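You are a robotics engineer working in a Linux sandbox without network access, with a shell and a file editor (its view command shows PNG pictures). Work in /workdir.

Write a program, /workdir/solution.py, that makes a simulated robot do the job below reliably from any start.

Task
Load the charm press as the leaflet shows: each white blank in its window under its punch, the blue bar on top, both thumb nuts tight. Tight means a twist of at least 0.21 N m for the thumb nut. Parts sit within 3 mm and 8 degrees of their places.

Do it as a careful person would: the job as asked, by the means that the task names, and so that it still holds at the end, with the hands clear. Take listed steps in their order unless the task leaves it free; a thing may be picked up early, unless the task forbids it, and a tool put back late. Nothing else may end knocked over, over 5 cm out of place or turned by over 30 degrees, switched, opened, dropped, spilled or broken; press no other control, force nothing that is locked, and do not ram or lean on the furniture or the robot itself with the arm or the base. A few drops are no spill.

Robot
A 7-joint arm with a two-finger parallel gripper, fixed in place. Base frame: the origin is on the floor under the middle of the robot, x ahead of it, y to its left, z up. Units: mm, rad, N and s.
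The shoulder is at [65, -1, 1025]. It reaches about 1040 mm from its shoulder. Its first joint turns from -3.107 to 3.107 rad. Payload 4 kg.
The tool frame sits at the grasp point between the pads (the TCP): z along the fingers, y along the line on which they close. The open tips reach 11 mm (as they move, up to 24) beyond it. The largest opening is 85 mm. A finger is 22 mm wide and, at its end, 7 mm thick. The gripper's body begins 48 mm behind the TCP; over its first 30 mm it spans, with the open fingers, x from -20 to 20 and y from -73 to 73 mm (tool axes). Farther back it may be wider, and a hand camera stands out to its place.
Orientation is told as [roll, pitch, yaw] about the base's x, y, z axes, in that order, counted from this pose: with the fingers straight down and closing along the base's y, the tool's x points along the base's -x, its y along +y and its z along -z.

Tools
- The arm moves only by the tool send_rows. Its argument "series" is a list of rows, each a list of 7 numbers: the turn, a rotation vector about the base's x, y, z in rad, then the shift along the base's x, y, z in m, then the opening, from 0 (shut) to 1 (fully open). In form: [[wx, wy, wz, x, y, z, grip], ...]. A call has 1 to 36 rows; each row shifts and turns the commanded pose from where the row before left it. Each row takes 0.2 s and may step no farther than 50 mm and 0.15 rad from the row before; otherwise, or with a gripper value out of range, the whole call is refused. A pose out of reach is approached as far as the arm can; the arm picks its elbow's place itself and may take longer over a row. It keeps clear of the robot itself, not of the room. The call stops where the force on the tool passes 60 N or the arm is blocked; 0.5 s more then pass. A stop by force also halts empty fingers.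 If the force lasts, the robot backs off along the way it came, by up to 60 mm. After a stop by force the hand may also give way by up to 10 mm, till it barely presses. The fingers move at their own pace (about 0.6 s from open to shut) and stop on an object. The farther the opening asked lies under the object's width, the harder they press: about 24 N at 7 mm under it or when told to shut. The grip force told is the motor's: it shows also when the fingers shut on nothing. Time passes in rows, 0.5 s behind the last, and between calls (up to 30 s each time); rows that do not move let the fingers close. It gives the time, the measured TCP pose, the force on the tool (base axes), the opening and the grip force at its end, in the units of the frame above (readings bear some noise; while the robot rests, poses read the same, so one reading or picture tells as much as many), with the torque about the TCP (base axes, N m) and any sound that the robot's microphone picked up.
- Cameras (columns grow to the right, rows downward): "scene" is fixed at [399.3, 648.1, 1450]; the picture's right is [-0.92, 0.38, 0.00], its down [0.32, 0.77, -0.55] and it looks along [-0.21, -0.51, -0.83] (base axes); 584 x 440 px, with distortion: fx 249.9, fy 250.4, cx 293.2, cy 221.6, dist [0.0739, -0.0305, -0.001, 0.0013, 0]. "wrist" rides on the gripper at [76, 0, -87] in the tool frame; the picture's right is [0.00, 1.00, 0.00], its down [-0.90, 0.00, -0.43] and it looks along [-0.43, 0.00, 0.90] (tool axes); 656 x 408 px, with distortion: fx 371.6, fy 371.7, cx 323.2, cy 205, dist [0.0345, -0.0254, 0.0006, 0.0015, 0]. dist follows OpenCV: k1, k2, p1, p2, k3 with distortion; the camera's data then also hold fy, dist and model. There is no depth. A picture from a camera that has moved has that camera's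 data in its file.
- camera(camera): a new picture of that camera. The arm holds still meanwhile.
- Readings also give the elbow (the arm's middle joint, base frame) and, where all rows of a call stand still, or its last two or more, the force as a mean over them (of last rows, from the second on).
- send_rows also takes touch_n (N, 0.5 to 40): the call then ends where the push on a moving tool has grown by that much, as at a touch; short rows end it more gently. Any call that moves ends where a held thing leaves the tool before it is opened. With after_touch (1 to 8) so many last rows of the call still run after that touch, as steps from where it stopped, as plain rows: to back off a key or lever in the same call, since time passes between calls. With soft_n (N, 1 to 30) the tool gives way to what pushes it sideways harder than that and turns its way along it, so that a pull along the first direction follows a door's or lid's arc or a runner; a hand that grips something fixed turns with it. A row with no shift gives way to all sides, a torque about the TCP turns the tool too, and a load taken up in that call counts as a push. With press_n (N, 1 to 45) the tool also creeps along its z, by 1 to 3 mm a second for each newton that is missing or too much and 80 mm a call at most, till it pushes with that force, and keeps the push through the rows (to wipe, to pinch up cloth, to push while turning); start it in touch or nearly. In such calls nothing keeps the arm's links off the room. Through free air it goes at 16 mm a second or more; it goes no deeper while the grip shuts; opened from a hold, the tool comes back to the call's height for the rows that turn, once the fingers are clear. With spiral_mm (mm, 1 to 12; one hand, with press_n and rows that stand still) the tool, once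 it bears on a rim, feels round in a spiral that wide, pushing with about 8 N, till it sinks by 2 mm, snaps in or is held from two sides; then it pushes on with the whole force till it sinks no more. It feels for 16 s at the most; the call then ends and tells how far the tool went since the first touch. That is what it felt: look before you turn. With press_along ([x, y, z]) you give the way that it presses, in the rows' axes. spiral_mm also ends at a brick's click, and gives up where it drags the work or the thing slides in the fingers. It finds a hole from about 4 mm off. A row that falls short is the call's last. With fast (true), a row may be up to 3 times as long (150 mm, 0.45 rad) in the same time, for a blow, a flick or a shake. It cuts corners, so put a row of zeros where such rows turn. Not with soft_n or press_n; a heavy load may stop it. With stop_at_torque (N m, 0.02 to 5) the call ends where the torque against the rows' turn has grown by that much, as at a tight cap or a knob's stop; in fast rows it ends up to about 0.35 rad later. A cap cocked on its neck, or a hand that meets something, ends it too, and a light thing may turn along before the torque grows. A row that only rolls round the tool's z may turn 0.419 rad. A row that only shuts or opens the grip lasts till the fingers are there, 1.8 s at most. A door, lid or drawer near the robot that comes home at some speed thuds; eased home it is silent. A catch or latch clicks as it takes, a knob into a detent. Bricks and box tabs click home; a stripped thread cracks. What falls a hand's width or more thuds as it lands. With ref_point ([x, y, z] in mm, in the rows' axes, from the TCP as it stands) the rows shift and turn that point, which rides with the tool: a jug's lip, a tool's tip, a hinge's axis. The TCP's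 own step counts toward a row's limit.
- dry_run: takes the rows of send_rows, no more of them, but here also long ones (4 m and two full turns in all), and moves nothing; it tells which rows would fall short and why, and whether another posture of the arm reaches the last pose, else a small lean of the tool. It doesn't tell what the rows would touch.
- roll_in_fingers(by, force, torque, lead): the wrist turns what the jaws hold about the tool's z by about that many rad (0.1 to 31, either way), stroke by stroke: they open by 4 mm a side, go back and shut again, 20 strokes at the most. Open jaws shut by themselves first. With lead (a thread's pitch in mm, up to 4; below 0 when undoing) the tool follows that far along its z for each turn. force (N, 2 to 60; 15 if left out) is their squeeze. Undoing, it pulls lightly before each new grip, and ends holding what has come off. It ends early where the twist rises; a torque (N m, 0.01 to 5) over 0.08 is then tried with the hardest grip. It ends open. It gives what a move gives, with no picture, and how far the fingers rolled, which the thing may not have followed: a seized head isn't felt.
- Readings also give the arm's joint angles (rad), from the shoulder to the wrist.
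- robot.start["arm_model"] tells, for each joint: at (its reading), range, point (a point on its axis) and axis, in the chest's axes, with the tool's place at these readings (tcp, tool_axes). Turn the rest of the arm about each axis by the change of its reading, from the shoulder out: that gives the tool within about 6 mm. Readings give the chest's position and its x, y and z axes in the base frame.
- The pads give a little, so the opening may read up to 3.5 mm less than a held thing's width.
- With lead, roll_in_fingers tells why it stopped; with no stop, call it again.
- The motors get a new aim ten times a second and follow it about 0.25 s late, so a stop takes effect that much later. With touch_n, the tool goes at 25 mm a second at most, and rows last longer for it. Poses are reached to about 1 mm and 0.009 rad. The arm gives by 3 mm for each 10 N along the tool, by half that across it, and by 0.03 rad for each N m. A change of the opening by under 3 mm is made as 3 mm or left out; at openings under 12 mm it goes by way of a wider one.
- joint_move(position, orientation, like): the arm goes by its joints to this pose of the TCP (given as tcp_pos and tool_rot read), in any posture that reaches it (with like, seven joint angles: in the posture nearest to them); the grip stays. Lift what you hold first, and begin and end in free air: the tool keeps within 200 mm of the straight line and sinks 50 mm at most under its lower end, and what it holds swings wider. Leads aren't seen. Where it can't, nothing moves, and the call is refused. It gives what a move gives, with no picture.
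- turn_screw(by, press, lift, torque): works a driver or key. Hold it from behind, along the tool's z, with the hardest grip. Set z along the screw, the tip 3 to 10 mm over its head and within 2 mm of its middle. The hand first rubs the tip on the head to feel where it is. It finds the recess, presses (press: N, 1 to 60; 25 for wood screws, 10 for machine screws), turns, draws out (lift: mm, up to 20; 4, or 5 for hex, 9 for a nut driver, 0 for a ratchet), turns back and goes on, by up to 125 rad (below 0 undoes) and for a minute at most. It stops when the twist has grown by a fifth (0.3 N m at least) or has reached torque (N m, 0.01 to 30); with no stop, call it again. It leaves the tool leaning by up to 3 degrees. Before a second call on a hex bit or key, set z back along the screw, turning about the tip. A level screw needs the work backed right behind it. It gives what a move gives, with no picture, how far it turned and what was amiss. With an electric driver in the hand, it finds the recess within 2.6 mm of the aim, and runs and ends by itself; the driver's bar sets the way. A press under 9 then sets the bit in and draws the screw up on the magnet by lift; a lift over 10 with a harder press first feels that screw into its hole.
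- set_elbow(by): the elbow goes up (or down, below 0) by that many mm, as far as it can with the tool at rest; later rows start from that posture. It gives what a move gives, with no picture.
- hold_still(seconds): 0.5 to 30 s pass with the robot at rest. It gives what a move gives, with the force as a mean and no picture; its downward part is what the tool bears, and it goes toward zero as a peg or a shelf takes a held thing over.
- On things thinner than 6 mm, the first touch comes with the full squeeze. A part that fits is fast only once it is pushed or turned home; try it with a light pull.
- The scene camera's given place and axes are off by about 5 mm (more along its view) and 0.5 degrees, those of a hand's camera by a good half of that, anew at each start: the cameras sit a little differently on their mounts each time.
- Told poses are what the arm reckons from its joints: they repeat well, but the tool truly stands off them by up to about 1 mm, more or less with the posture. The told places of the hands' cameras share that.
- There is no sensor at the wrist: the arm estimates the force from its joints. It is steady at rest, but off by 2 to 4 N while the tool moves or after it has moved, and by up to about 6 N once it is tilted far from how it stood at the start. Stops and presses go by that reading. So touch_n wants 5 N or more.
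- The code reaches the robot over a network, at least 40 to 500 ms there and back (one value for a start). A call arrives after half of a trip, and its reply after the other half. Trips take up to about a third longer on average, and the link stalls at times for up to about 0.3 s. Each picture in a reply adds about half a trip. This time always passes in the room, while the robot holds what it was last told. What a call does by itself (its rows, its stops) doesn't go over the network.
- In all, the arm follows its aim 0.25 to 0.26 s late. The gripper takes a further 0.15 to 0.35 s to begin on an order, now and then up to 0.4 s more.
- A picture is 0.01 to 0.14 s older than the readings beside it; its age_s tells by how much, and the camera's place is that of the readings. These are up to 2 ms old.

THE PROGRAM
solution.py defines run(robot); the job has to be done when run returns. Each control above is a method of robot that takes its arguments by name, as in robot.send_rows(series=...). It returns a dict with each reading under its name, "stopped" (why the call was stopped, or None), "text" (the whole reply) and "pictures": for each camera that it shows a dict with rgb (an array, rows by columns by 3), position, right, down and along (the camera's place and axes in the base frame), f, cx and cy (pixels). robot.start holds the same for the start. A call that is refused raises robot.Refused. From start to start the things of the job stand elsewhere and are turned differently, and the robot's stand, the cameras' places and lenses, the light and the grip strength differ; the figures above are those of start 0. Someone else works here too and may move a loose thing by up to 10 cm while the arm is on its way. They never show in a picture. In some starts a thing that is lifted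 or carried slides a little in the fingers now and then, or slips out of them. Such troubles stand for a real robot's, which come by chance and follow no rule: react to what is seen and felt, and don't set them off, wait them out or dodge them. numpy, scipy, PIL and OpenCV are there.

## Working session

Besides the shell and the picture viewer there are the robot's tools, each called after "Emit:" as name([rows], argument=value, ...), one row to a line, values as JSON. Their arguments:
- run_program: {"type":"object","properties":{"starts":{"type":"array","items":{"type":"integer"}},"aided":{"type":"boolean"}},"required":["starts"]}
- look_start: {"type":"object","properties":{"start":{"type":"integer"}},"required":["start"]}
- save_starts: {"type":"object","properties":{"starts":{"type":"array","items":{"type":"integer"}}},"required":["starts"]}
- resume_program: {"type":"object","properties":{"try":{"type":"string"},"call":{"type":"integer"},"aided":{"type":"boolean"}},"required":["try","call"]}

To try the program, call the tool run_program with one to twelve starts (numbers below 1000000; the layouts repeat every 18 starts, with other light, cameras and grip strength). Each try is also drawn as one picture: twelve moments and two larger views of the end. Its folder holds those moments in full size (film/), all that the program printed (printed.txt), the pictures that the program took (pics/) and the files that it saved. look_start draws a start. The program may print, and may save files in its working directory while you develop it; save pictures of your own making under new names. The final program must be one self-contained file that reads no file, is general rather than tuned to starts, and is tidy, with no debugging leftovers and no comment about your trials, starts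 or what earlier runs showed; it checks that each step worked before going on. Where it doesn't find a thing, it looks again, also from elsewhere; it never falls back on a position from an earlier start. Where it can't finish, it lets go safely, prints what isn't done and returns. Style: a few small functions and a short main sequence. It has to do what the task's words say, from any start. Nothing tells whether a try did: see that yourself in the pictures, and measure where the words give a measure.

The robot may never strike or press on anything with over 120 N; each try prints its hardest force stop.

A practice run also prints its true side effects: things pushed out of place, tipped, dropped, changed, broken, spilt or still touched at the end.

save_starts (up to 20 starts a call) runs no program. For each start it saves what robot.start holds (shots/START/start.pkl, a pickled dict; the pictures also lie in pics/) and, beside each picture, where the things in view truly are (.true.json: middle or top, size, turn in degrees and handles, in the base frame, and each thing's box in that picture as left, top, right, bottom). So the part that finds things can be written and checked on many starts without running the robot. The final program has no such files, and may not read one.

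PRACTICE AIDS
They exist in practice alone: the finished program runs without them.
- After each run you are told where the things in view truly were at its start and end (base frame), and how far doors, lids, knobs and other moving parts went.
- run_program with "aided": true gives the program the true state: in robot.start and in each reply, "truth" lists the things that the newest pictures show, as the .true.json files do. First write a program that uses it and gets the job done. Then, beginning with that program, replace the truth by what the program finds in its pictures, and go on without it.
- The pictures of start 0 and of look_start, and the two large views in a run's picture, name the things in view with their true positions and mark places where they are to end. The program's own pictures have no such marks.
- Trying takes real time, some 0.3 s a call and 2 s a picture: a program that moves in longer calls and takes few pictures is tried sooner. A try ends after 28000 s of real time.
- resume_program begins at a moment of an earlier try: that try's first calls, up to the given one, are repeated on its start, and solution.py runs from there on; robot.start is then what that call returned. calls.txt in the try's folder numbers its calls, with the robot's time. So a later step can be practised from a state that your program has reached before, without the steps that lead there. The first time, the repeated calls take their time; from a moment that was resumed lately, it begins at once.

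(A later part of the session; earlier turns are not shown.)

View /workdir/pics/a.png

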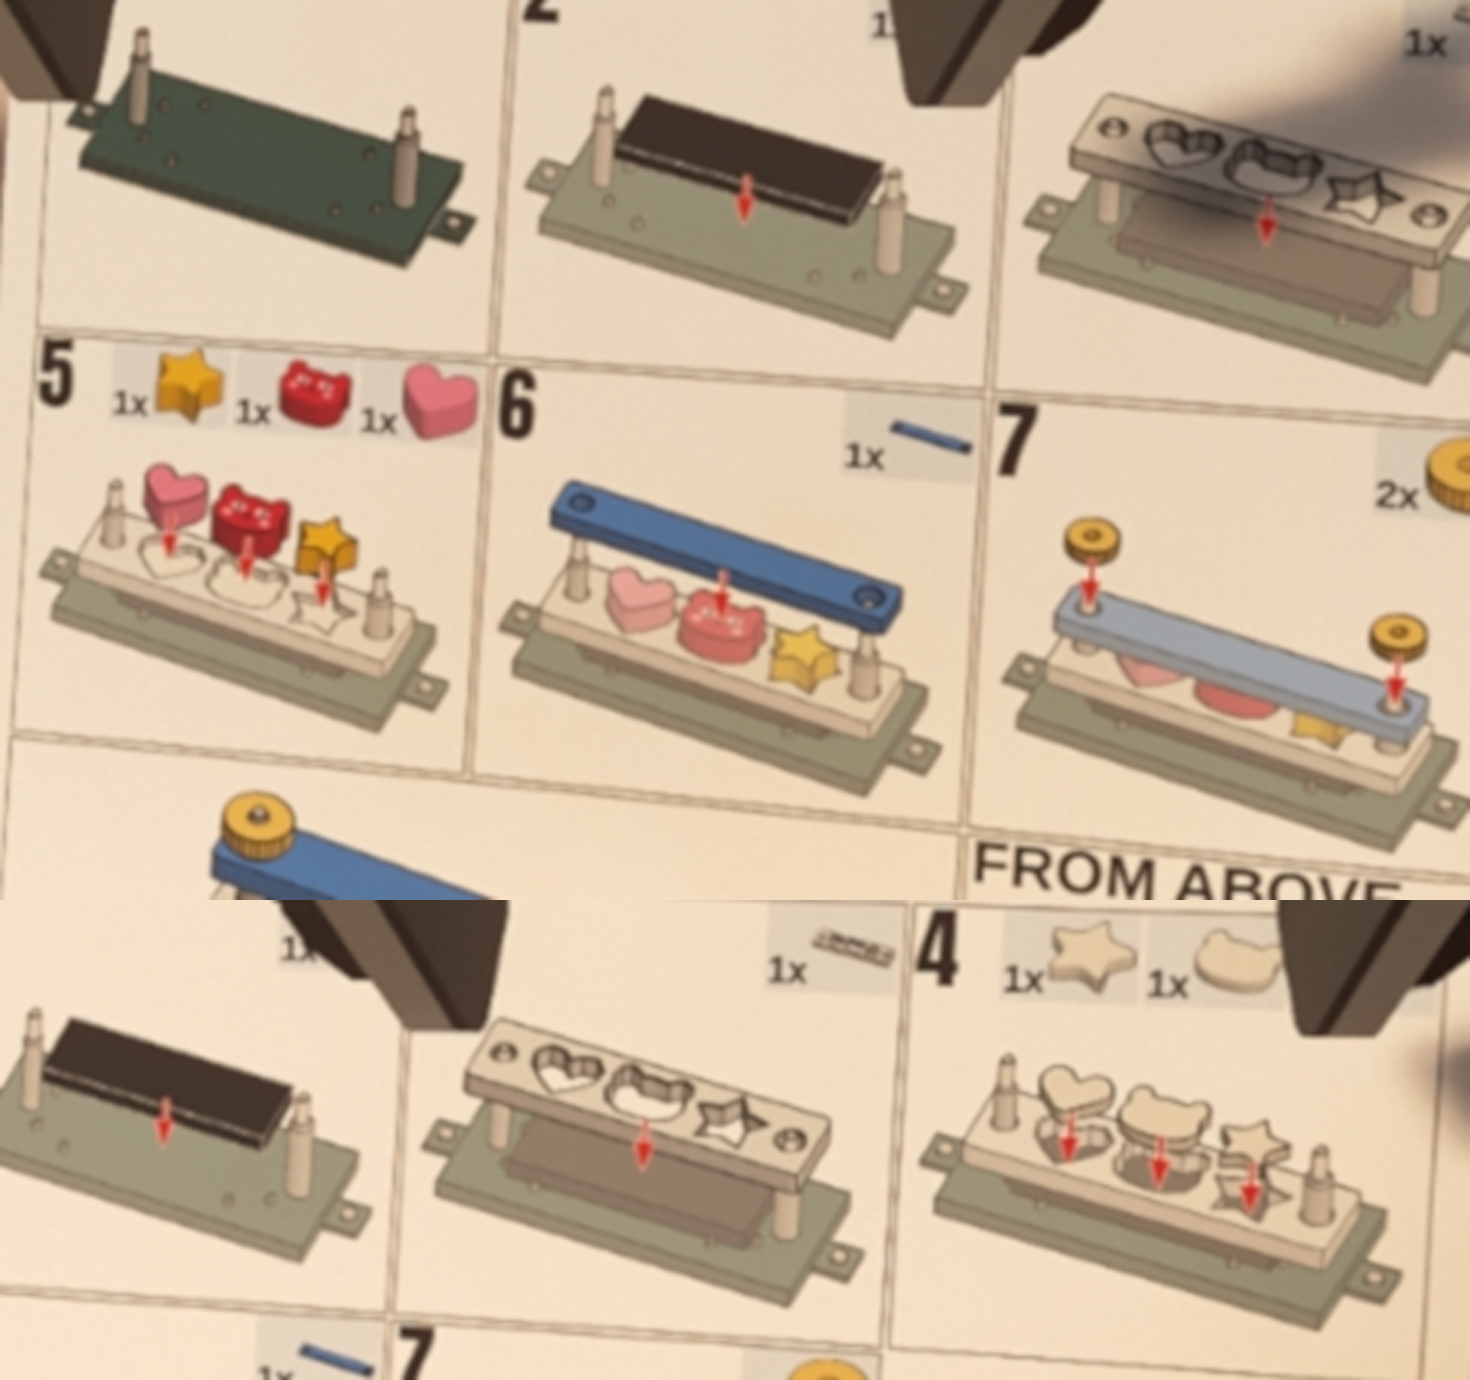

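View /workdir/pics/b.png

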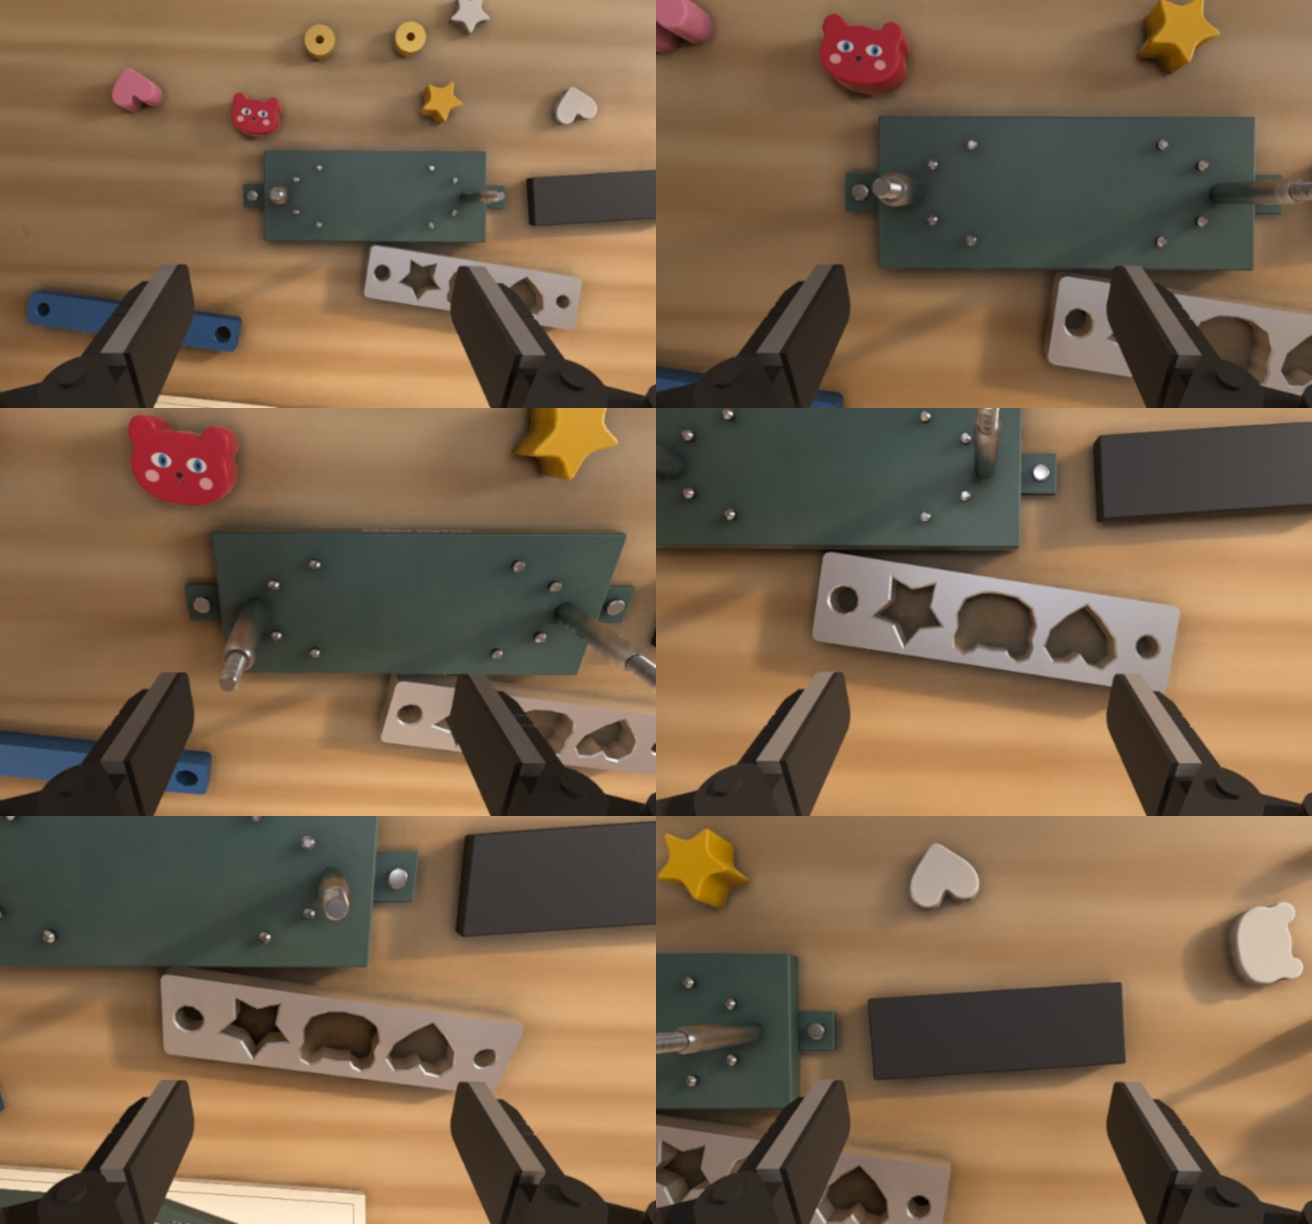

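View /workdir/pics/c.png

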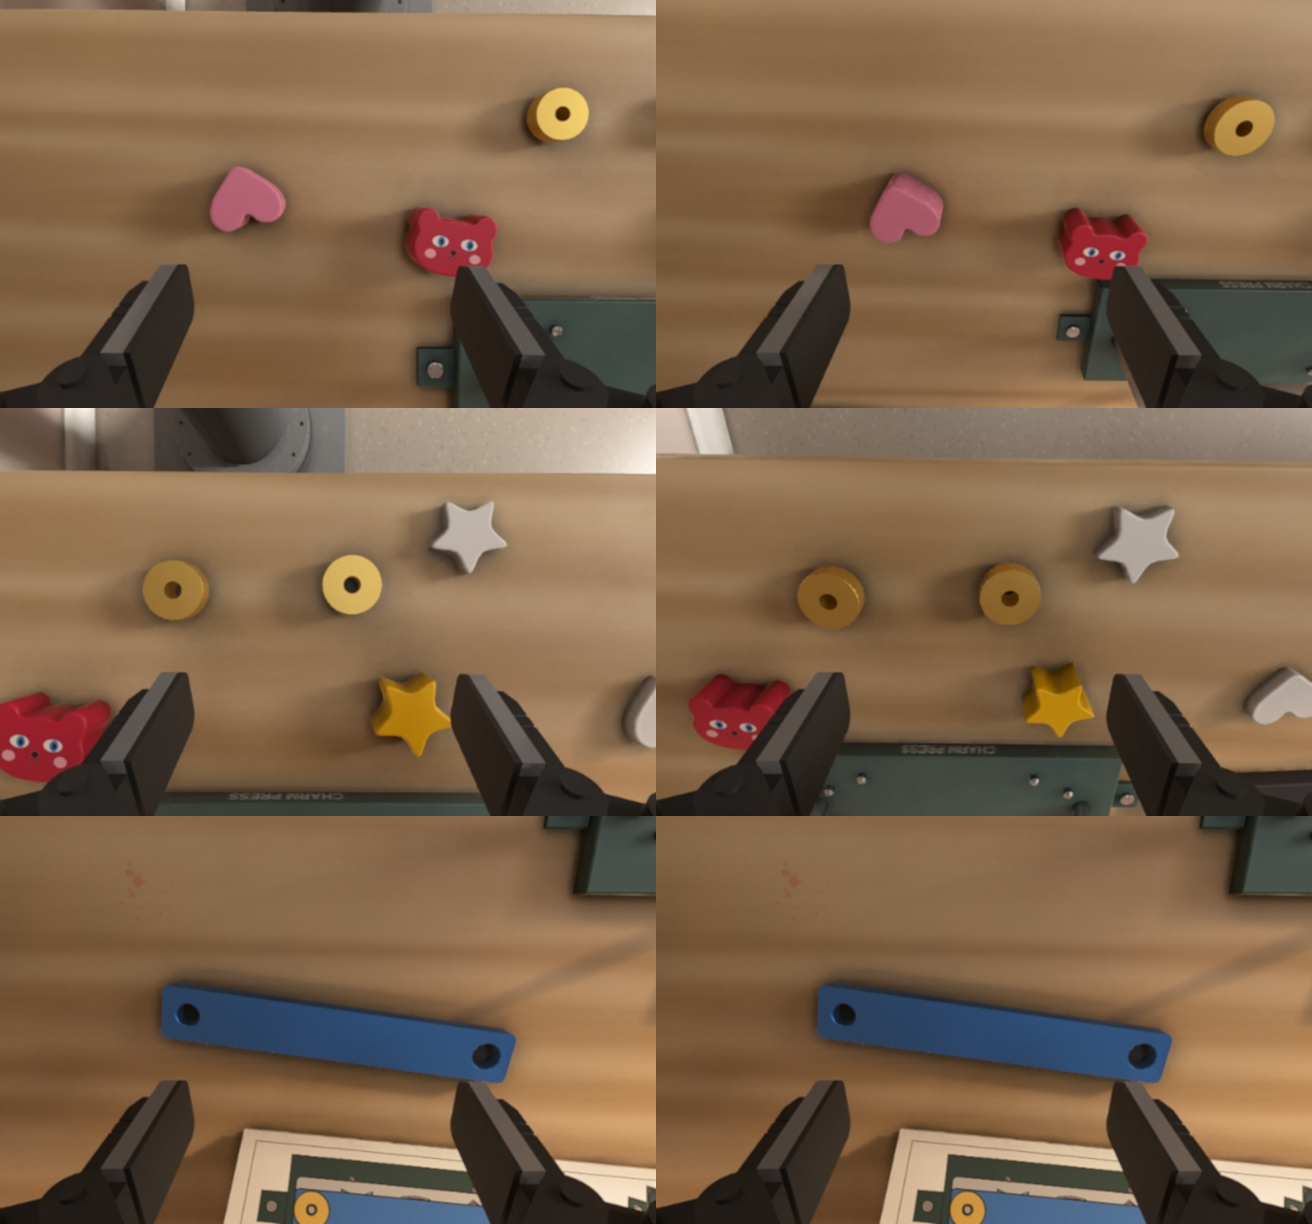

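```bash
cd /workdir; python3 -c "
import pickle,numpy as np,cv2
from scipy.spatial.transform import Rotation as Rot
R0=np.diag([-1.,1,-1])
for s in range(0,18,3):
    d=pickle.load(open(f'shots/{s}/start.pkl','rb'))
    p=d['pictures']['wrist']; m=d['arm_model']; R=np.array(m['tool_axes']).T
    print(s,R.T@(p['position']-d['tcp_pos']),R.T@p['along'],R.T@p['right'],p['cx'],p['cy'],p['dist'])
v=pickle.load(open('runs/003_start15/views.pkl','rb'))
p=v[6]['pictures']['wrist']
for uv in [(223,117),(598,117),(597,269),(223,269)]:
    x=cv2.undistortPoints(np.array([[uv]],float),np.array([[p['f'],0,p['cx']],[0,p['fy'],p['cy']],[0,0,1]]),p['dist']).ravel()
    r=p['right']*x[0]+p['down']*x[1]+p['along']; print(p['position']+r*(747-p['position'][2])/r[2])
"
cat > solution.py <<'E'
import numpy as np, cv2, json, pickle
from scipy.spatial.transform import Rotation as Rot
R0=np.diag([-1.,1,-1])
class Arm:
    def __init__(s,robot):
        s.r=robot; s.last=robot.start; s.g=1.0
        s.p=np.array(robot.start['tcp_pos'],float); s.e=np.array(robot.start['tool_rot'],float)
    def go(s,p,rpy,g=None,**kw):
        if g is not None: s.g=g
        p=np.array(p,float); rpy=np.array(rpy,float)
        d=p-s.p
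        n=int(max(1,np.ceil(np.linalg.norm(d)/40),np.ceil(np.linalg.norm(rpy-s.e)/0.14)))
        Rs=[Rot.from_euler('xyz',s.e+(rpy-s.e)*i/n) for i in range(n+1)]
        rows=[[*(Rs[i+1]*Rs[i].inv()).as_rotvec(),*(d/n/1000),s.g] for i in range(n)]
        for i in range(0,n,36):
            s.last=s.r.send_rows(series=[list(map(float,r)) for r in rows[i:i+36]],**kw)
        s.p=p; s.e=rpy
        L=s.last
        print(np.round(np.array(L['tcp_pos'])-p,1),np.round((Rot.from_euler('xyz',L['tool_rot'])*Rs[-1].inv()).as_rotvec(),3),L['joint angles'],L['stopped'],L['text'].split('\n')[8:-2])
        return s.last
out=[]
def look(a,target,dist,pitch,yaw=0,g=None):
    R=Rot.from_euler('xyz',[0,pitch,yaw]).as_matrix()@R0
    cam=np.array(target)-dist*(R@np.array([-0.4284,0,0.9036]))
    a.go(cam-R@np.array([76,0,-87.]),[0,pitch,yaw],g)
    r=a.r.camera(camera='wrist'); r['read']=a.last; out.append(r)
def run(robot):
    a=Arm(robot)
    B=[517,150,750]
    for yaw in [0,-np.pi/2,-np.pi,-1.5*np.pi]:
        for d,p in [(300,0.3),(240,0.0),(260,-0.3)]:
            look(a,B,d,p,yaw)
    look(a,B,260,0.0,-np.pi)
    for t in [(602,246),(592,186),(611,305),(512,379),(421,346),(461,536),(421,346),(334,243),(421,214),(358,183),(434,33),(408,-85),(628,-160),(638,-88),(645,-20)]:
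        look(a,[*t,745],205 if t in [(602,246),(592,186),(421,214),(611,305),(434,33)] else 170,0.44,-np.pi/2 if t[0]>600 and t[1]<0 else -np.pi)
    a.go([450,50,950],[0,0,-np.pi])
    for g in [1,0.7,0.45,0.2,0]:
        a.go([450,50,950],[0,0,-np.pi],g); a.go([450,50,950],[0,0,-np.pi],g)
        r=a.r.camera(camera='wrist'); r['read']=a.last; out.append(r)
    for d in [0.5,0.5,0.5,0.5,-0.5,-0.5,-0.5,-0.5,2,-2]:
        a.go(a.p+[d,d,d],a.e)
    pickle.dump(out,open('views.pkl','wb'))
E
```

```text
0 [ 76.71721   0.47517 -85.78476] [-4.2858067e-01  7.2356000e-04  9.0351422e-01] [ 1.001000e-04  9.999999e-01 -7.000000e-04] 323.2 205.0 [ 0.0345 -0.0254  0.0006  0.0015  0.    ]
3 [ 7.735456e+01 -7.570000e-02 -8.563186e+01] [-0.42986437  0.00149584  0.90293569] [ 0.00109609  1.00000235 -0.00120034] 323.2 205.0 [ 0.0345 -0.0254  0.0006  0.0015  0.    ]
6 [ 76.39119   0.55532 -85.60754] [-4.3140989e-01 -1.9617000e-04  9.0214319e-01] [0.00000000e+00 1.00000025e+00 1.99950000e-04] 323.2 205.0 [ 0.0345 -0.0254  0.0006  0.0015  0.    ]
9 [ 77.20877   0.27002 -86.19225] [-0.43079081 -0.00097491  0.90255682] [-3.00090000e-04  1.00000031e+00  9.99920000e-04] 323.2 205.0 [ 0.0345 -0.0254  0.0006  0.0015  0.    ]
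12 [ 75.73424  -0.86576 -85.57008] [-0.42986128 -0.00126128  0.90302784] [-7.0024000e-04  9.9999976e-01  9.9972000e-04] 323.2 205.0 [ 0.0345 -0.0254  0.0006  0.0015  0.    ]
15 [ 76.26568   1.05148 -85.82992] [-4.3113916e-01  6.5874000e-04  9.0227332e-01] [-0.00100076  1.00000114 -0.0012996 ] 323.2 205.0 [ 0.0345 -0.0254  0.0006  0.0015  0.    ]
[469.41974092  42.44190785 747.        ]
[470.46630732 258.56636683 747.        ]
[557.98115831 258.37088351 747.        ]
[557.97546799  41.98555891 747.        ]
```

Emit:
run_program(starts=[15])

```text
start 15: the program ran to its end; ended at 78 s after 82 calls; force stops 0; side effects: none; picture: runs/004_start15/film.png
truly, at the start (base frame, mm): anvil pad middle [512.0, 379.0, 741.0], turned -86.0 degrees; die plate middle [602.0, 246.0, 742.0], turned -99.0 degrees; heart blank middle [421.0, 346.0, 739.0], turned -76.0 degrees; heart punch middle [408.0, -85.0, 746.0], turned -76.0 degrees; bear blank middle [461.0, 536.0, 739.0], turned 11.0 degrees; bear punch middle [434.0, 33.0, 746.0], turned 82.0 degrees; star blank middle [334.0, 243.0, 739.0], turned -89.0 degrees; star punch middle [421.0, 214.0, 746.0], turned -11.0 degrees; clamp bar middle [638.0, -88.0, 741.0], turned 82.0 degrees; thumb nut middle [358.0, 183.0, 742.0], turned 11.0 degrees; thumb nut middle [361.0, 95.0, 742.0], turned -156.0 degrees; leaflet middle [823.0, 50.0, 868.0], turned -96.0 degrees
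truly, at the end (base frame, mm): anvil pad middle [512.0, 379.0, 741.0], turned -86.0 degrees; die plate middle [602.0, 246.0, 742.0], turned -99.0 degrees; heart blank middle [421.0, 346.0, 739.0], turned -76.0 degrees; heart punch middle [408.0, -85.0, 746.0], turned -76.0 degrees; bear blank middle [461.0, 536.0, 739.0], turned 11.0 degrees; bear punch middle [434.0, 33.0, 746.0], turned 82.0 degrees; star blank middle [334.0, 243.0, 739.0], turned -89.0 degrees; star punch middle [421.0, 214.0, 746.0], turned -11.0 degrees; clamp bar middle [638.0, -88.0, 741.0], turned 82.0 degrees; thumb nut middle [358.0, 183.0, 742.0], turned 11.0 degrees; thumb nut middle [361.0, 95.0, 742.0], turned -156.0 degrees; bear ear middle [403.0, 585.0, 745.0], turned -90.0 degrees; party hat middle [508.0, 585.0, 753.0], turned -90.0 degrees; bear ear middle [403.0, 650.0, 745.0], turned -90.0 degrees; bear head middle [523.0, 695.0, 761.0], turned -90.0 degrees
bout the tool's z of: [3.316, -4.712]"]
[-44.1 256.6   3.4] [-0.007  0.007  0.004] [0.138, 0.656, -0.99, 1.557, 0.564, 1.251, -1.215] None ['joint angles: [0.138, 0.656, -0.99, 1.557, 0.564, 1.251, -1.215]', 'elbow: [311.1, 26.1, 1361.0]', "joints allow a turn about the tool's z of: [3.316, -4.712]"]
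[-44.1 256.6   3.4] [-0.007  0.007  0.004] [0.138, 0.656, -0.99, 1.557, 0.564, 1.251, -1.215] None ['joint angles: [0.138, 0.656, -0.99, 1.557, 0.564, 1.251, -1.215]', 'elbow: [311.1, 26.1, 1361.0]', "joints allow a turn about the tool's z of: [3.316, -4.712]"]
[-43.6 257.    3. ] [-0.007  0.007  0.004] [0.14, 0.66, -0.988, 1.552, 0.565, 1.253, -1.215] None ['elbow: [312.0, 27.0, 1361.0]', "joints allow a turn about the tool's z of: [3.316, -4.712]"]
[-44.2 256.3   3.5] [-0.007  0.007  0.004] [0.14, 0.658, -0.99, 1.55, 0.564, 1.255, -1.213] None ['elbow: [312.0, 27.0, 1361.0]', "joints allow a turn about the tool's z of: [3.316, -4.712]"]
[-43.6 257.    3.2] [-0.007  0.007  0.004] [0.143, 0.66, -0.986, 1.545, 0.565, 1.258, -1.213] None ['elbow: [312.0, 27.9, 1359.9]', "joints allow a turn about the tool's z of: [3.316, -4.712]"]
[-44.3 256.5   3.4] [-0.007  0.007  0.004] [0.143, 0.658, -0.988, 1.545, 0.564, 1.26, -1.211] None ['elbow: [312.0, 28.1, 1360.9]', "joints allow a turn about the tool's z of: [3.316, -4.712]"]
[-43.8 257.    3.8] [-0.007  0.007  0.004] [0.143, 0.658, -0.988, 1.545, 0.564, 1.258, -1.211] None ['elbow: [312.0, 28.1, 1360.9]', "joints allow a turn about the tool's z of: [3.316, -4.712]"]
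[-43.5 256.4   3.2] [-0.007  0.009  0.004] [0.141, 0.658, -0.986, 1.55, 0.564, 1.255, -1.211] None ['elbow: [312.0, 27.0, 1361.1]', "joints allow a turn about the tool's z of: [3.316, -4.712]"]
[-44.3 257.2   4. ] [-0.007  0.007  0.006] [0.141, 0.656, -0.988, 1.552, 0.562, 1.253, -1.213] None ['elbow: [311.0, 27.1, 1361.0]', "joints allow a turn about the tool's z of: [3.316, -4.712]"]
[-43.7 256.4   3.4] [-0.007  0.007  0.004] [0.14, 0.656, -0.986, 1.555, 0.564, 1.25, -1.213] None ['elbow: [311.1, 27.0, 1362.0]', "joints allow a turn about the tool's z of: [3.316, -4.712]"]
[-43.6 256.9   3.3] [-0.009  0.009  0.004] [0.145, 0.66, -0.984, 1.541, 0.562, 1.26, -1.21] None ['elbow: [311.9, 29.0, 1361.0]', "joints allow a turn about the tool's z of: [3.316, -4.712]"]
[-44.1 257.1   3. ] [-0.007  0.007  0.006] [0.141, 0.656, -0.984, 1.555, 0.562, 1.25, -1.213] None ['elbow: [311.0, 27.0, 1362.1]', "joints allow a turn about the tool's z of: [3.316, -4.712]"]
```

```bash
cd /workdir; cut -c1-260 runs/004_start15/printed.txt | sed 's/joint angles: \[[^]]*\]//' | head -30
```

```text
[0.4 0.  0.6] [ 0.002 -0.    -0.001] [-0.087, 0.838, -0.756, 1.173, 0.377, 1.574, 2.539] None ['elbow: [368.1, -34.1, 1310.0]', "joints allow a turn about the tool's z of: [6.283, -1.047]"]
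[-0.1  0.8 -0.4] [-0.    -0.002 -0.001] [-0.157, 0.668, -0.777, 1.709, 0.545, 0.993, 2.321] None ['elbow: [313.0, -47.0, 1357.9]', "joints allow a turn about the tool's z of: [6.283, -1.222]"]
[0.3 0.4 0. ] [-0.001  0.001  0.002] [0.002, 0.393, -0.611, 2.142, 0.784, 0.546, 1.941] None ['elbow: [217.1, -5.8, 1415.0]', "joints allow a turn about the tool's z of: [6.283, -1.571]"]
[1.2 0.  0.3] [-0.     0.003  0.003] [-0.223, 0.536, -0.518, 1.621, -0.045, 0.981, 1.374] None ['elbow: [265.1, -53.0, 1387.9]', "joints allow a turn about the tool's z of: [5.236, -2.618]"]
[1.1 0.8 0.3] [-0.    -0.002 -0.   ] [0.162, 0.623, -0.326, 1.592, 0.232, 0.963, 1.007] None ['elbow: [302.0, 33.9, 1368.1]', "joints allow a turn about the tool's z of: [5.061, -2.793]"]
[ 0.6 -0.3  0.7] [-0.002  0.001  0.003] [0.496, 0.759, -0.201, 1.34, 0.393, 1.269, 0.757] None ['elbow: [316.8, 133.0, 1330.9]', "joints allow a turn about the tool's z of: [4.887, -2.618]"]
[0.3 0.4 1. ] [-0.    -0.002 -0.   ] [0.494, 0.33, 0.133, 1.871, 0.106, 0.663, -0.449] None ['elbow: [182.9, 60.0, 1423.0]', "joints allow a turn about the tool's z of: [3.665, -4.363]"]
[ 0.5 -0.1  0.9] [0.002 0.002 0.002] [0.332, 0.625, 0.058, 1.538, -0.042, 0.981, -0.26] None ['elbow: [295.0, 75.0, 1366.0]', "joints allow a turn about the tool's z of: [3.491, -4.189]"]
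[ 0.7 -0.1  0.7] [0.004 0.    0.   ] [0.246, 0.953, 0.037, 0.909, -0.098, 1.573, -0.204] None ['elbow: [393.9, 78.1, 1268.1]', "joints allow a turn about the tool's z of: [3.142, -3.665]"]
[0.3 0.1 1.6] [0.003 0.002 0.001] [0.827, 0.634, 0.578, 1.438, -0.052, 1.251, -1.876] None ['elbow: [234.8, 181.0, 1362.1]', "joints allow a turn about the tool's z of: [1.92, -5.76]"]
[0.2 0.8 1.8] [-0.     0.004  0.005] [0.548, 0.583, 0.44, 1.669, -0.291, 0.958, -1.567] None ['elbow: [263.0, 116.9, 1373.9]', "joints allow a turn about the tool's z of: [2.094, -5.76]"]
[0.4 0.7 1.3] [-0.002 -0.     0.007] [0.152, 0.557, 0.286, 1.742, -0.552, 0.97, -1.127] None ['elbow: [282.2, 28.1, 1380.9]', "joints allow a turn about the tool's z of: [2.269, -5.585]"]
[-0.2  0.6  1.4] [-0.002  0.002  0.002] [0.33, 0.618, 0.058, 1.482, -0.038, 1.045, -0.264] None ['elbow: [293.1, 73.9, 1368.1]', "joints allow a turn about the tool's z of: [3.491, -4.189]"]
[-0.2  0.1  1.3] [-0.005  0.002 -0.002] [0.785, 0.653, 0.312, 1.813, 0.145, 0.332, -0.7] None ['elbow: [246.0, 178.1, 1358.0]', "joints allow a turn about the tool's z of: [3.491, -4.712]"]
[0.  0.7 1. ] [-0.003 -0.    -0.001] [0.665, 0.59, 0.281, 1.948, 0.166, 0.229, -0.616] None ['elbow: [248.9, 141.1, 1373.1]', "joints allow a turn about the tool's z of: [3.665, -4.712]"]
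[0.2 0.2 0.1] [-0.005  0.002 -0.002] [0.874, 0.724, 0.333, 1.662, 0.115, 0.435, -0.757] None ['elbow: [244.2, 211.9, 1338.2]', "joints allow a turn about the tool's z of: [3.316, -4.712]"]
[-0.4  0.2  0.8] [-0.002 -0.     0.001] [1.208, 0.778, 0.45, 1.752, 0.094, 0.389, -1.0] None ['elbow: [171.0, 276.0, 1323.0]', "joints allow a turn about the tool's z of: [3.142, -4.887]"]
[0.3 0.2 0.8] [ 0.  0. -0.] [1.442, 0.695, 0.564, 2.028, 0.096, 0.265, -1.119] None ['elbow: [102.0, 269.0, 1346.0]', "joints allow a turn about the tool's z of: [3.142, -5.236]"]
[-0.3  0.4  0.3] [-0.004  0.002 -0.   ] [1.395, 0.967, 0.482, 1.304, 0.01, 0.74, -1.15] None ['elbow: [127.0, 342.2, 1261.0]', "joints allow a turn about the tool's z of: [2.618, -4.887]"]
[-0.1  0.   0.6] [ 0.003 -0.     0.001] [1.442, 0.693, 0.565, 2.032, 0.089, 0.262, -1.112] None ['elbow: [101.1, 268.0, 1346.1]', "joints allow a turn about the tool's z of: [3.142, -5.236]"]
[-0.6  0.1  0.6] [ 0.    -0.     0.002] [1.679, 0.593, 0.735, 2.452, 0.086, 0.005, -1.164] None ['elbow: [40.8, 238.1, 1371.0]', "joints allow a turn about the tool's z of: [4.887, -5.585]"]
[-0.3  0.1  0.9] [-0.002  0.002 -0.001] [1.316, 0.468, 0.653, 2.342, 0.216, 0.094, -0.976] None ['elbow: [114.8, 184.9, 1398.8]', "joints allow a turn about the tool's z of: [3.665, -5.236]"]
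[-0.4  0.3  1.2] [-0.002  0.002 -0.001] [0.237, 0.749, -1.0, 2.531, 1.71, 0.99, -2.651] None ['elbow: [337.1, 58.1, 1336.9]', "joints allow a turn about the tool's z of: [0.349, -5.585]"]
[-70.1 141.2 -31.4] [-0.005  0.004 -0.003] [0.049, 1.169, -1.497, 2.531, 1.63, 1.573, -2.578] None ['elbow: [445.1, 8.1, 1195.2]', 'out of reach, approached as far as the arm can: row 1 (row 1: joint 4 at its end (1 is at the shoulder); short by 24.0 mm and 0.
[-44.3 258.2   3.6] [-0.005  0.004 -0.003] [0.047, 1.169, -1.497, 2.534, 1.63, 1.573, -2.578] None ['elbow: [445.2, 7.0, 1195.0]', 'out of reach, approached as far as the arm can: row 1 (row 1: joint 4 at its end (1 is at the shoulder); short by 30.0 mm and 0.
[-44.1 257.    3. ] [-0.007 -0.004 -0.003] [-0.733, 1.461, -1.58, 1.524, 1.152, 1.278, 0.82] None ['elbow: [362.1, -287.9, 1077.1]', "joints allow a turn about the tool's z of: [5.411, -2.269]"]
[-44.4 257.5   2.9] [-0.013 -0.004 -0.007] [-0.585, 1.442, -1.553, 1.499, 1.175, 1.225, 0.7] None ['elbow: [401.0, -238.8, 1085.1]', "joints allow a turn about the tool's z of: [5.236, -2.443]"]
[-44.  257.1   3.6] [-0.013 -0.004 -0.007] [-0.442, 1.433, -1.534, 1.449, 1.194, 1.192, 0.609] None ['elbow: [430.9, -187.9, 1088.9]', "joints allow a turn about the tool's z of: [5.061, -2.443]"]
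[-44.4 256.7   3.7] [-0.007  0.005  0.002] [0.14, 0.654, -0.988, 1.559, 0.564, 1.25, -1.218] None ['elbow: [310.0, 27.0, 1362.1]', "joints allow a turn about the tool's z of: [3.316, -4.712]"]
[-44.1 256.6   3.4] [-0.007  0.007  0.004] [0.138, 0.656, -0.99, 1.557, 0.564, 1.251, -1.215] None ['', 'elbow: [311.1, 26.1, 1361.0]', "joints allow a turn about the tool's z of: [3.316, -4.712]"
```

View /workdir/runs/004_start15/film.png

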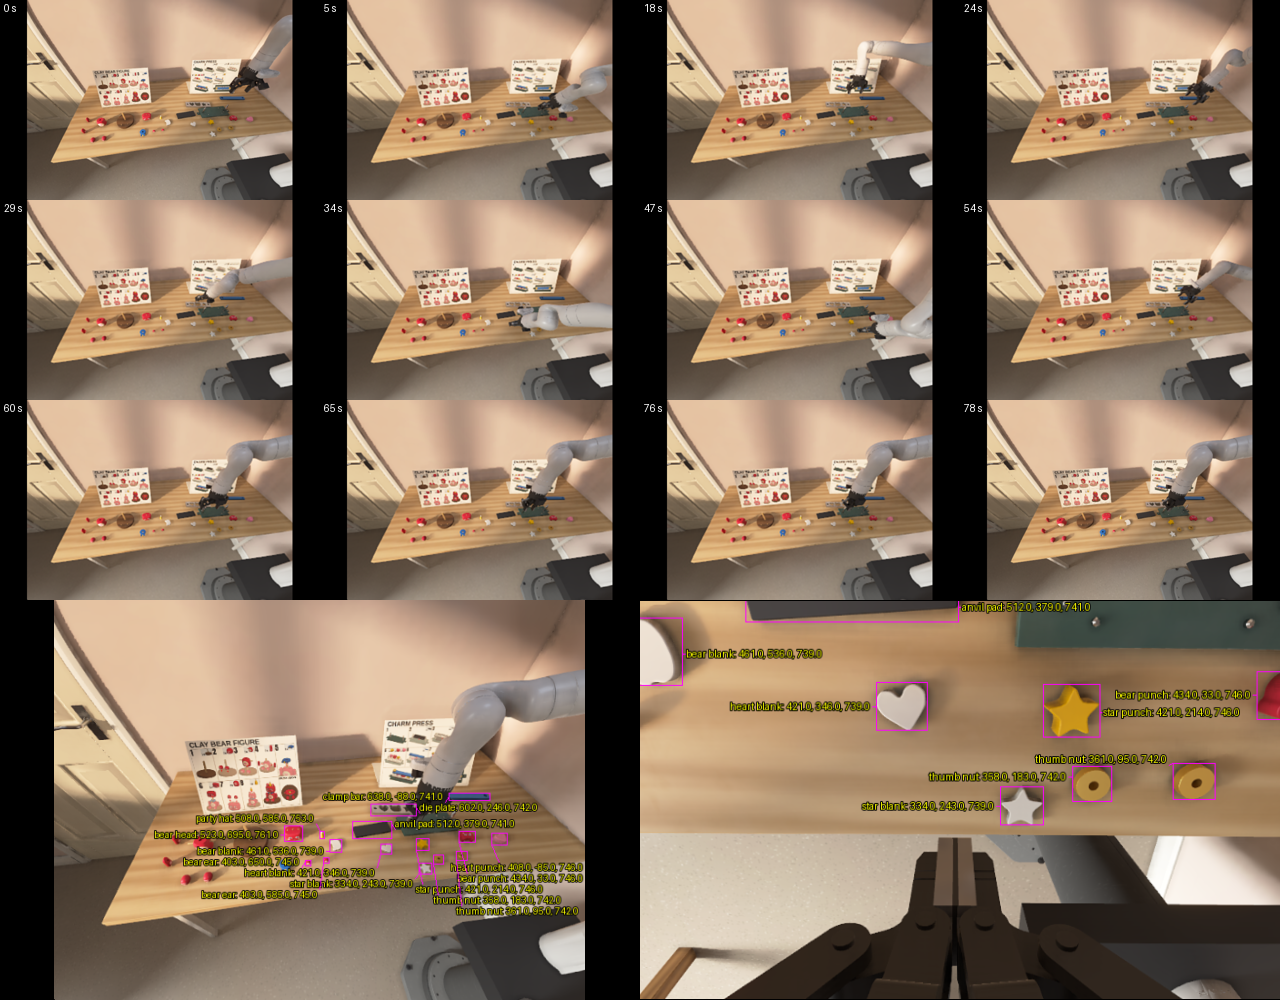

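```bash
cd /workdir; python3 -c "
import pickle,cv2,numpy as np
v=pickle.load(open('runs/004_start15/views.pkl','rb'))
im=[cv2.resize(r['pictures']['wrist']['rgb'],None,fx=.5,fy=.5,interpolation=cv2.INTER_AREA) for r in v]
for i,m in enumerate(im): cv2.putText(m,str(i),(5,20),0,.6,(0,255,255),2)
im+=[im[0]*0]*(35-len(im))
cv2.imwrite('pics/a.png',np.vstack([np.hstack(im[i:i+5]) for i in range(0,35,5)])[:,:,::-1])
"
```

```text
(no output)
```

View /workdir/pics/a.png

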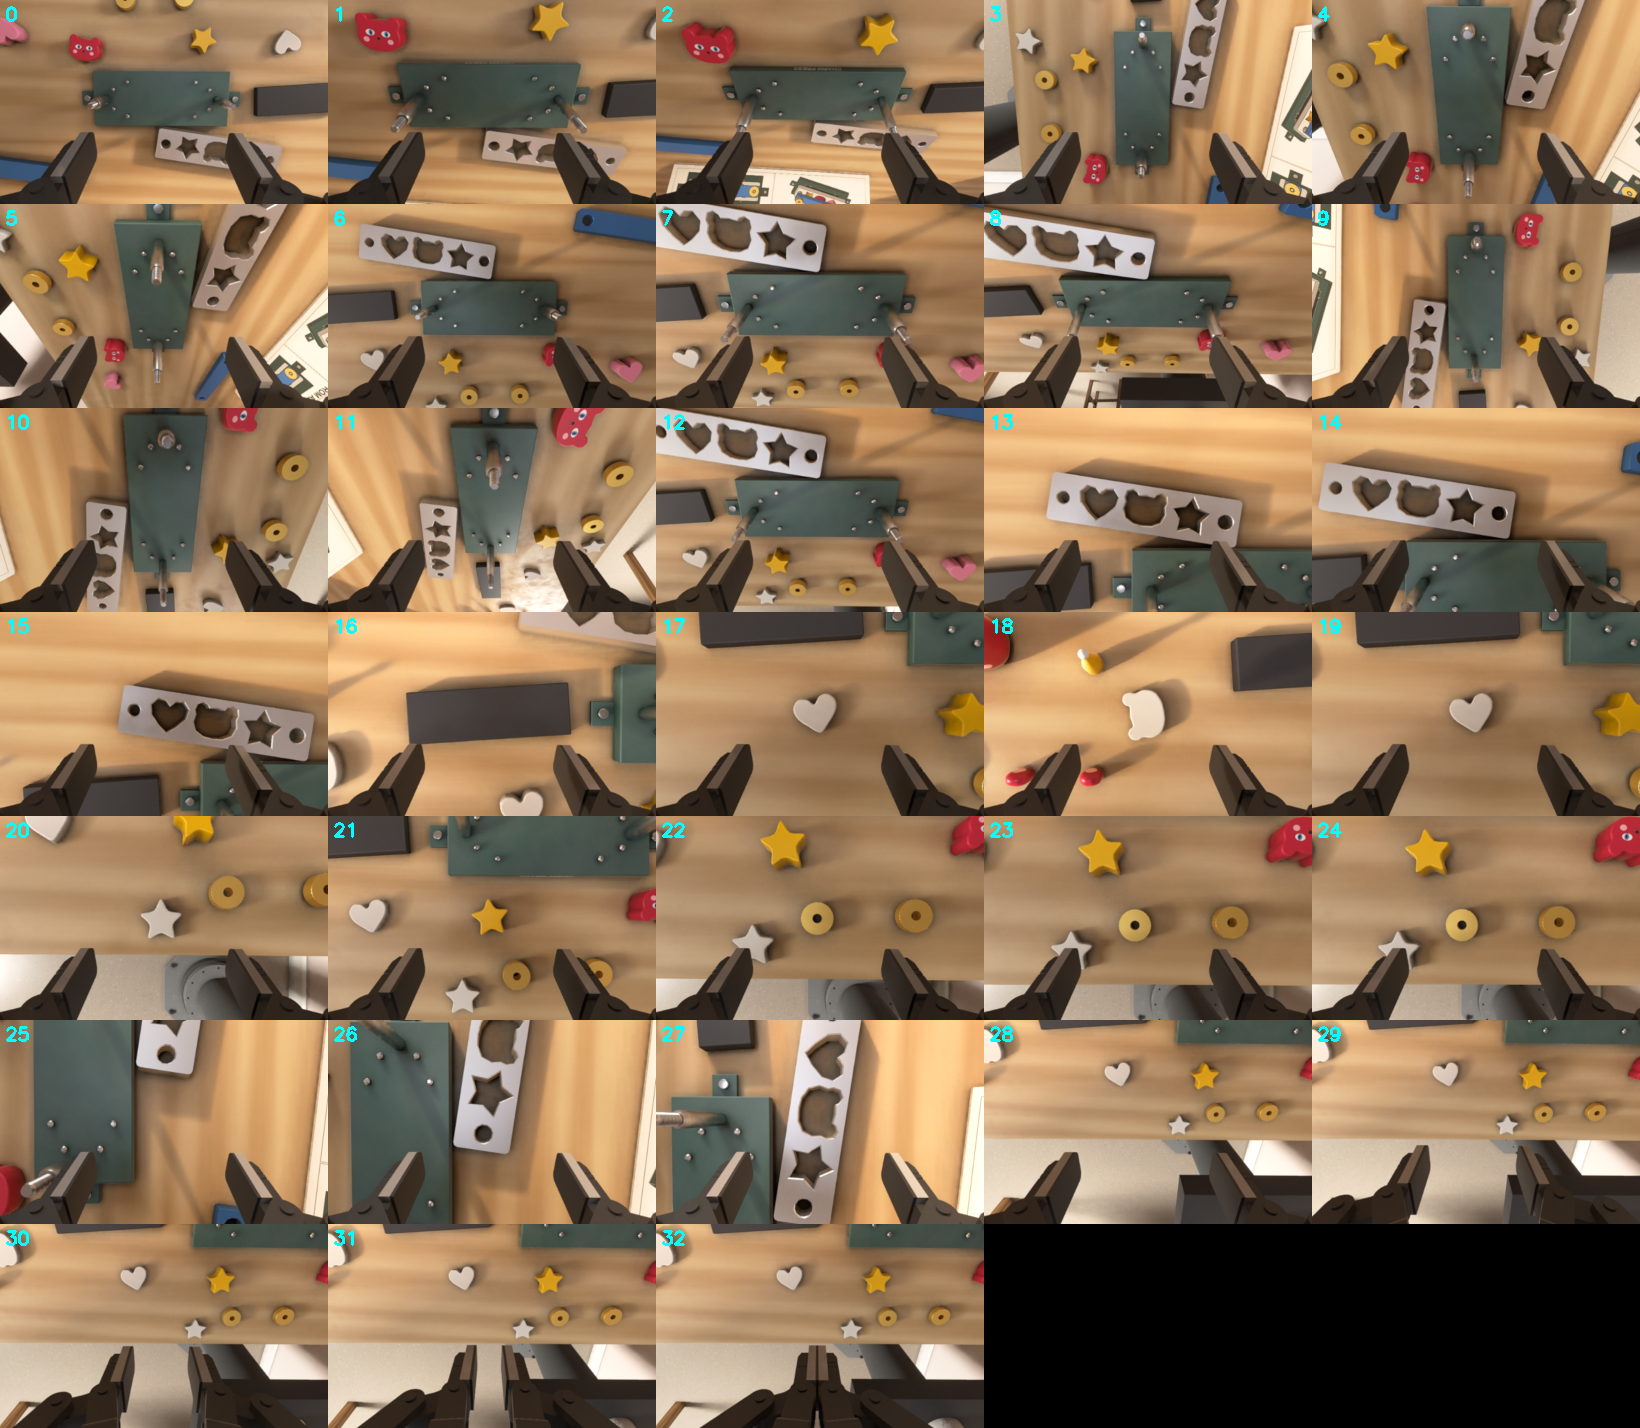

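```bash
cd /workdir; mkdir -p dev; cat > dev/lib.py <<'E'
import numpy as np, cv2, pickle, json
from scipy.spatial.transform import Rotation as Rot
from scipy.optimize import least_squares
R0=np.diag([-1.,1,-1])
class View:
    def __init__(s,p,fix=np.zeros(6)):
        s.rgb=p['rgb']; s.p=p
        s.K=np.array([[p['f'],0,p['cx']],[0,p.get('fy',p['f']),p['cy']],[0,0,1]]); s.dist=np.array(p['dist'],float)
        u,_,vt=np.linalg.svd(np.array([p['right'],p['down'],p['along']],float).T)
        s.R0=u@vt; s.t0=np.array(p['position'],float); s.set(fix)
        s.img=cv2.GaussianBlur(s.rgb.astype(np.float32),(0,0),0.6)
    def set(s,fix):
        s.R=s.R0@Rot.from_rotvec(fix[3:6]).as_matrix(); s.t=s.t0+s.R0@fix[:3]; return s
    def proj(s,P):
        c=(np.asarray(P,float)-s.t)@s.R; x=c[...,0]/c[...,2]; y=c[...,1]/c[...,2]; r=x*x+y*y
        k1,k2,p1,p2,k3=s.dist; g=1+k1*r+k2*r*r
        return np.stack([s.K[0,0]*(x*g+2*p1*x*y+p2*(r+2*x*x))+s.K[0,2],s.K[1,1]*(y*g+p1*(r+2*y*y)+2*p2*x*y)+s.K[1,2]],-1)
    def back(s,uv,z):
        x=cv2.undistortPoints(np.array(uv,float).reshape(-1,1,2),s.K,s.dist).reshape(-1,2)
        r=np.c_[x,np.ones(len(x))]@s.R.T
        return s.t+r*((z-s.t[2])/r[:,2])[:,None]
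    def ortho(s,c,yaw,z,w,h,res):
        X,Y=np.meshgrid((np.arange(int(w/res))+.5)*res-w/2,h/2-(np.arange(int(h/res))+.5)*res)
        P=np.stack([c[0]+X*np.cos(yaw)-Y*np.sin(yaw),c[1]+X*np.sin(yaw)+Y*np.cos(yaw),X*0+z],-1)
        uv=s.proj(P).astype(np.float32)
        return cv2.remap(s.rgb,uv[...,0],uv[...,1],cv2.INTER_CUBIC)
def sample(img,uv):
    uv=uv.astype(np.float32); return cv2.remap(img,uv[...,0],uv[...,1],cv2.INTER_LINEAR,borderMode=cv2.BORDER_REPLICATE)
def save(n,im): cv2.imwrite('/workdir/pics/'+n+'.png',np.ascontiguousarray(im[:,:,::-1]))
E
cat > dev/c1.py <<'E'
from lib import *
v=pickle.load(open('../runs/004_start15/views.pkl','rb'))
M=[]
for r in v:
    p=r['pictures']['wrist']; L=r['read']; R=Rot.from_euler('xyz',L['tool_rot']).as_matrix()@R0
    V=View(p); M.append(np.r_[R.T@(V.t-L['tcp_pos']),Rot.from_matrix(R.T@V.R).as_rotvec()])
M=np.array(M); print(M.mean(0),M.std(0)); print(Rot.from_rotvec(M.mean(0)[3:]).as_matrix())
print([r['read']['width'] for r in v[-5:]])
z=lambda i,x,y,w,h,k:cv2.resize(v[i]['pictures']['wrist']['rgb'][y:y+h,x:x+w],None,fx=k,fy=k,interpolation=cv2.INTER_CUBIC)
save('a',np.vstack([np.hstack([z(1,100,110,130,170,4),z(1,410,110,130,170,4),z(4,280,240,130,168,4)[:680].repeat(1,0).tolist()+[[[0,0,0]]*520]*8]).astype(np.uint8),np.hstack([z(5,250,0,130,170,4),z(11,250,0,130,170,4),z(5,250,230,130,170,4)])]))
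E
cd dev; python3 c1.py
```

```text
[ 76.46983998  -0.37498318 -85.87433416  -0.3478004   -0.34878575
   1.54324764] [0.47016807 0.4753655  0.216997   0.00127479 0.00140611 0.00081237]
[[-7.71171763e-04 -9.03005162e-01 -4.29629006e-01]
 [ 9.99999595e-01 -4.96767670e-04 -7.50851724e-04]
 [ 4.64597182e-04 -4.29629411e-01  9.03005179e-01]]
[85.1, 60.5, 38.4, 17.1, 0.0]
```

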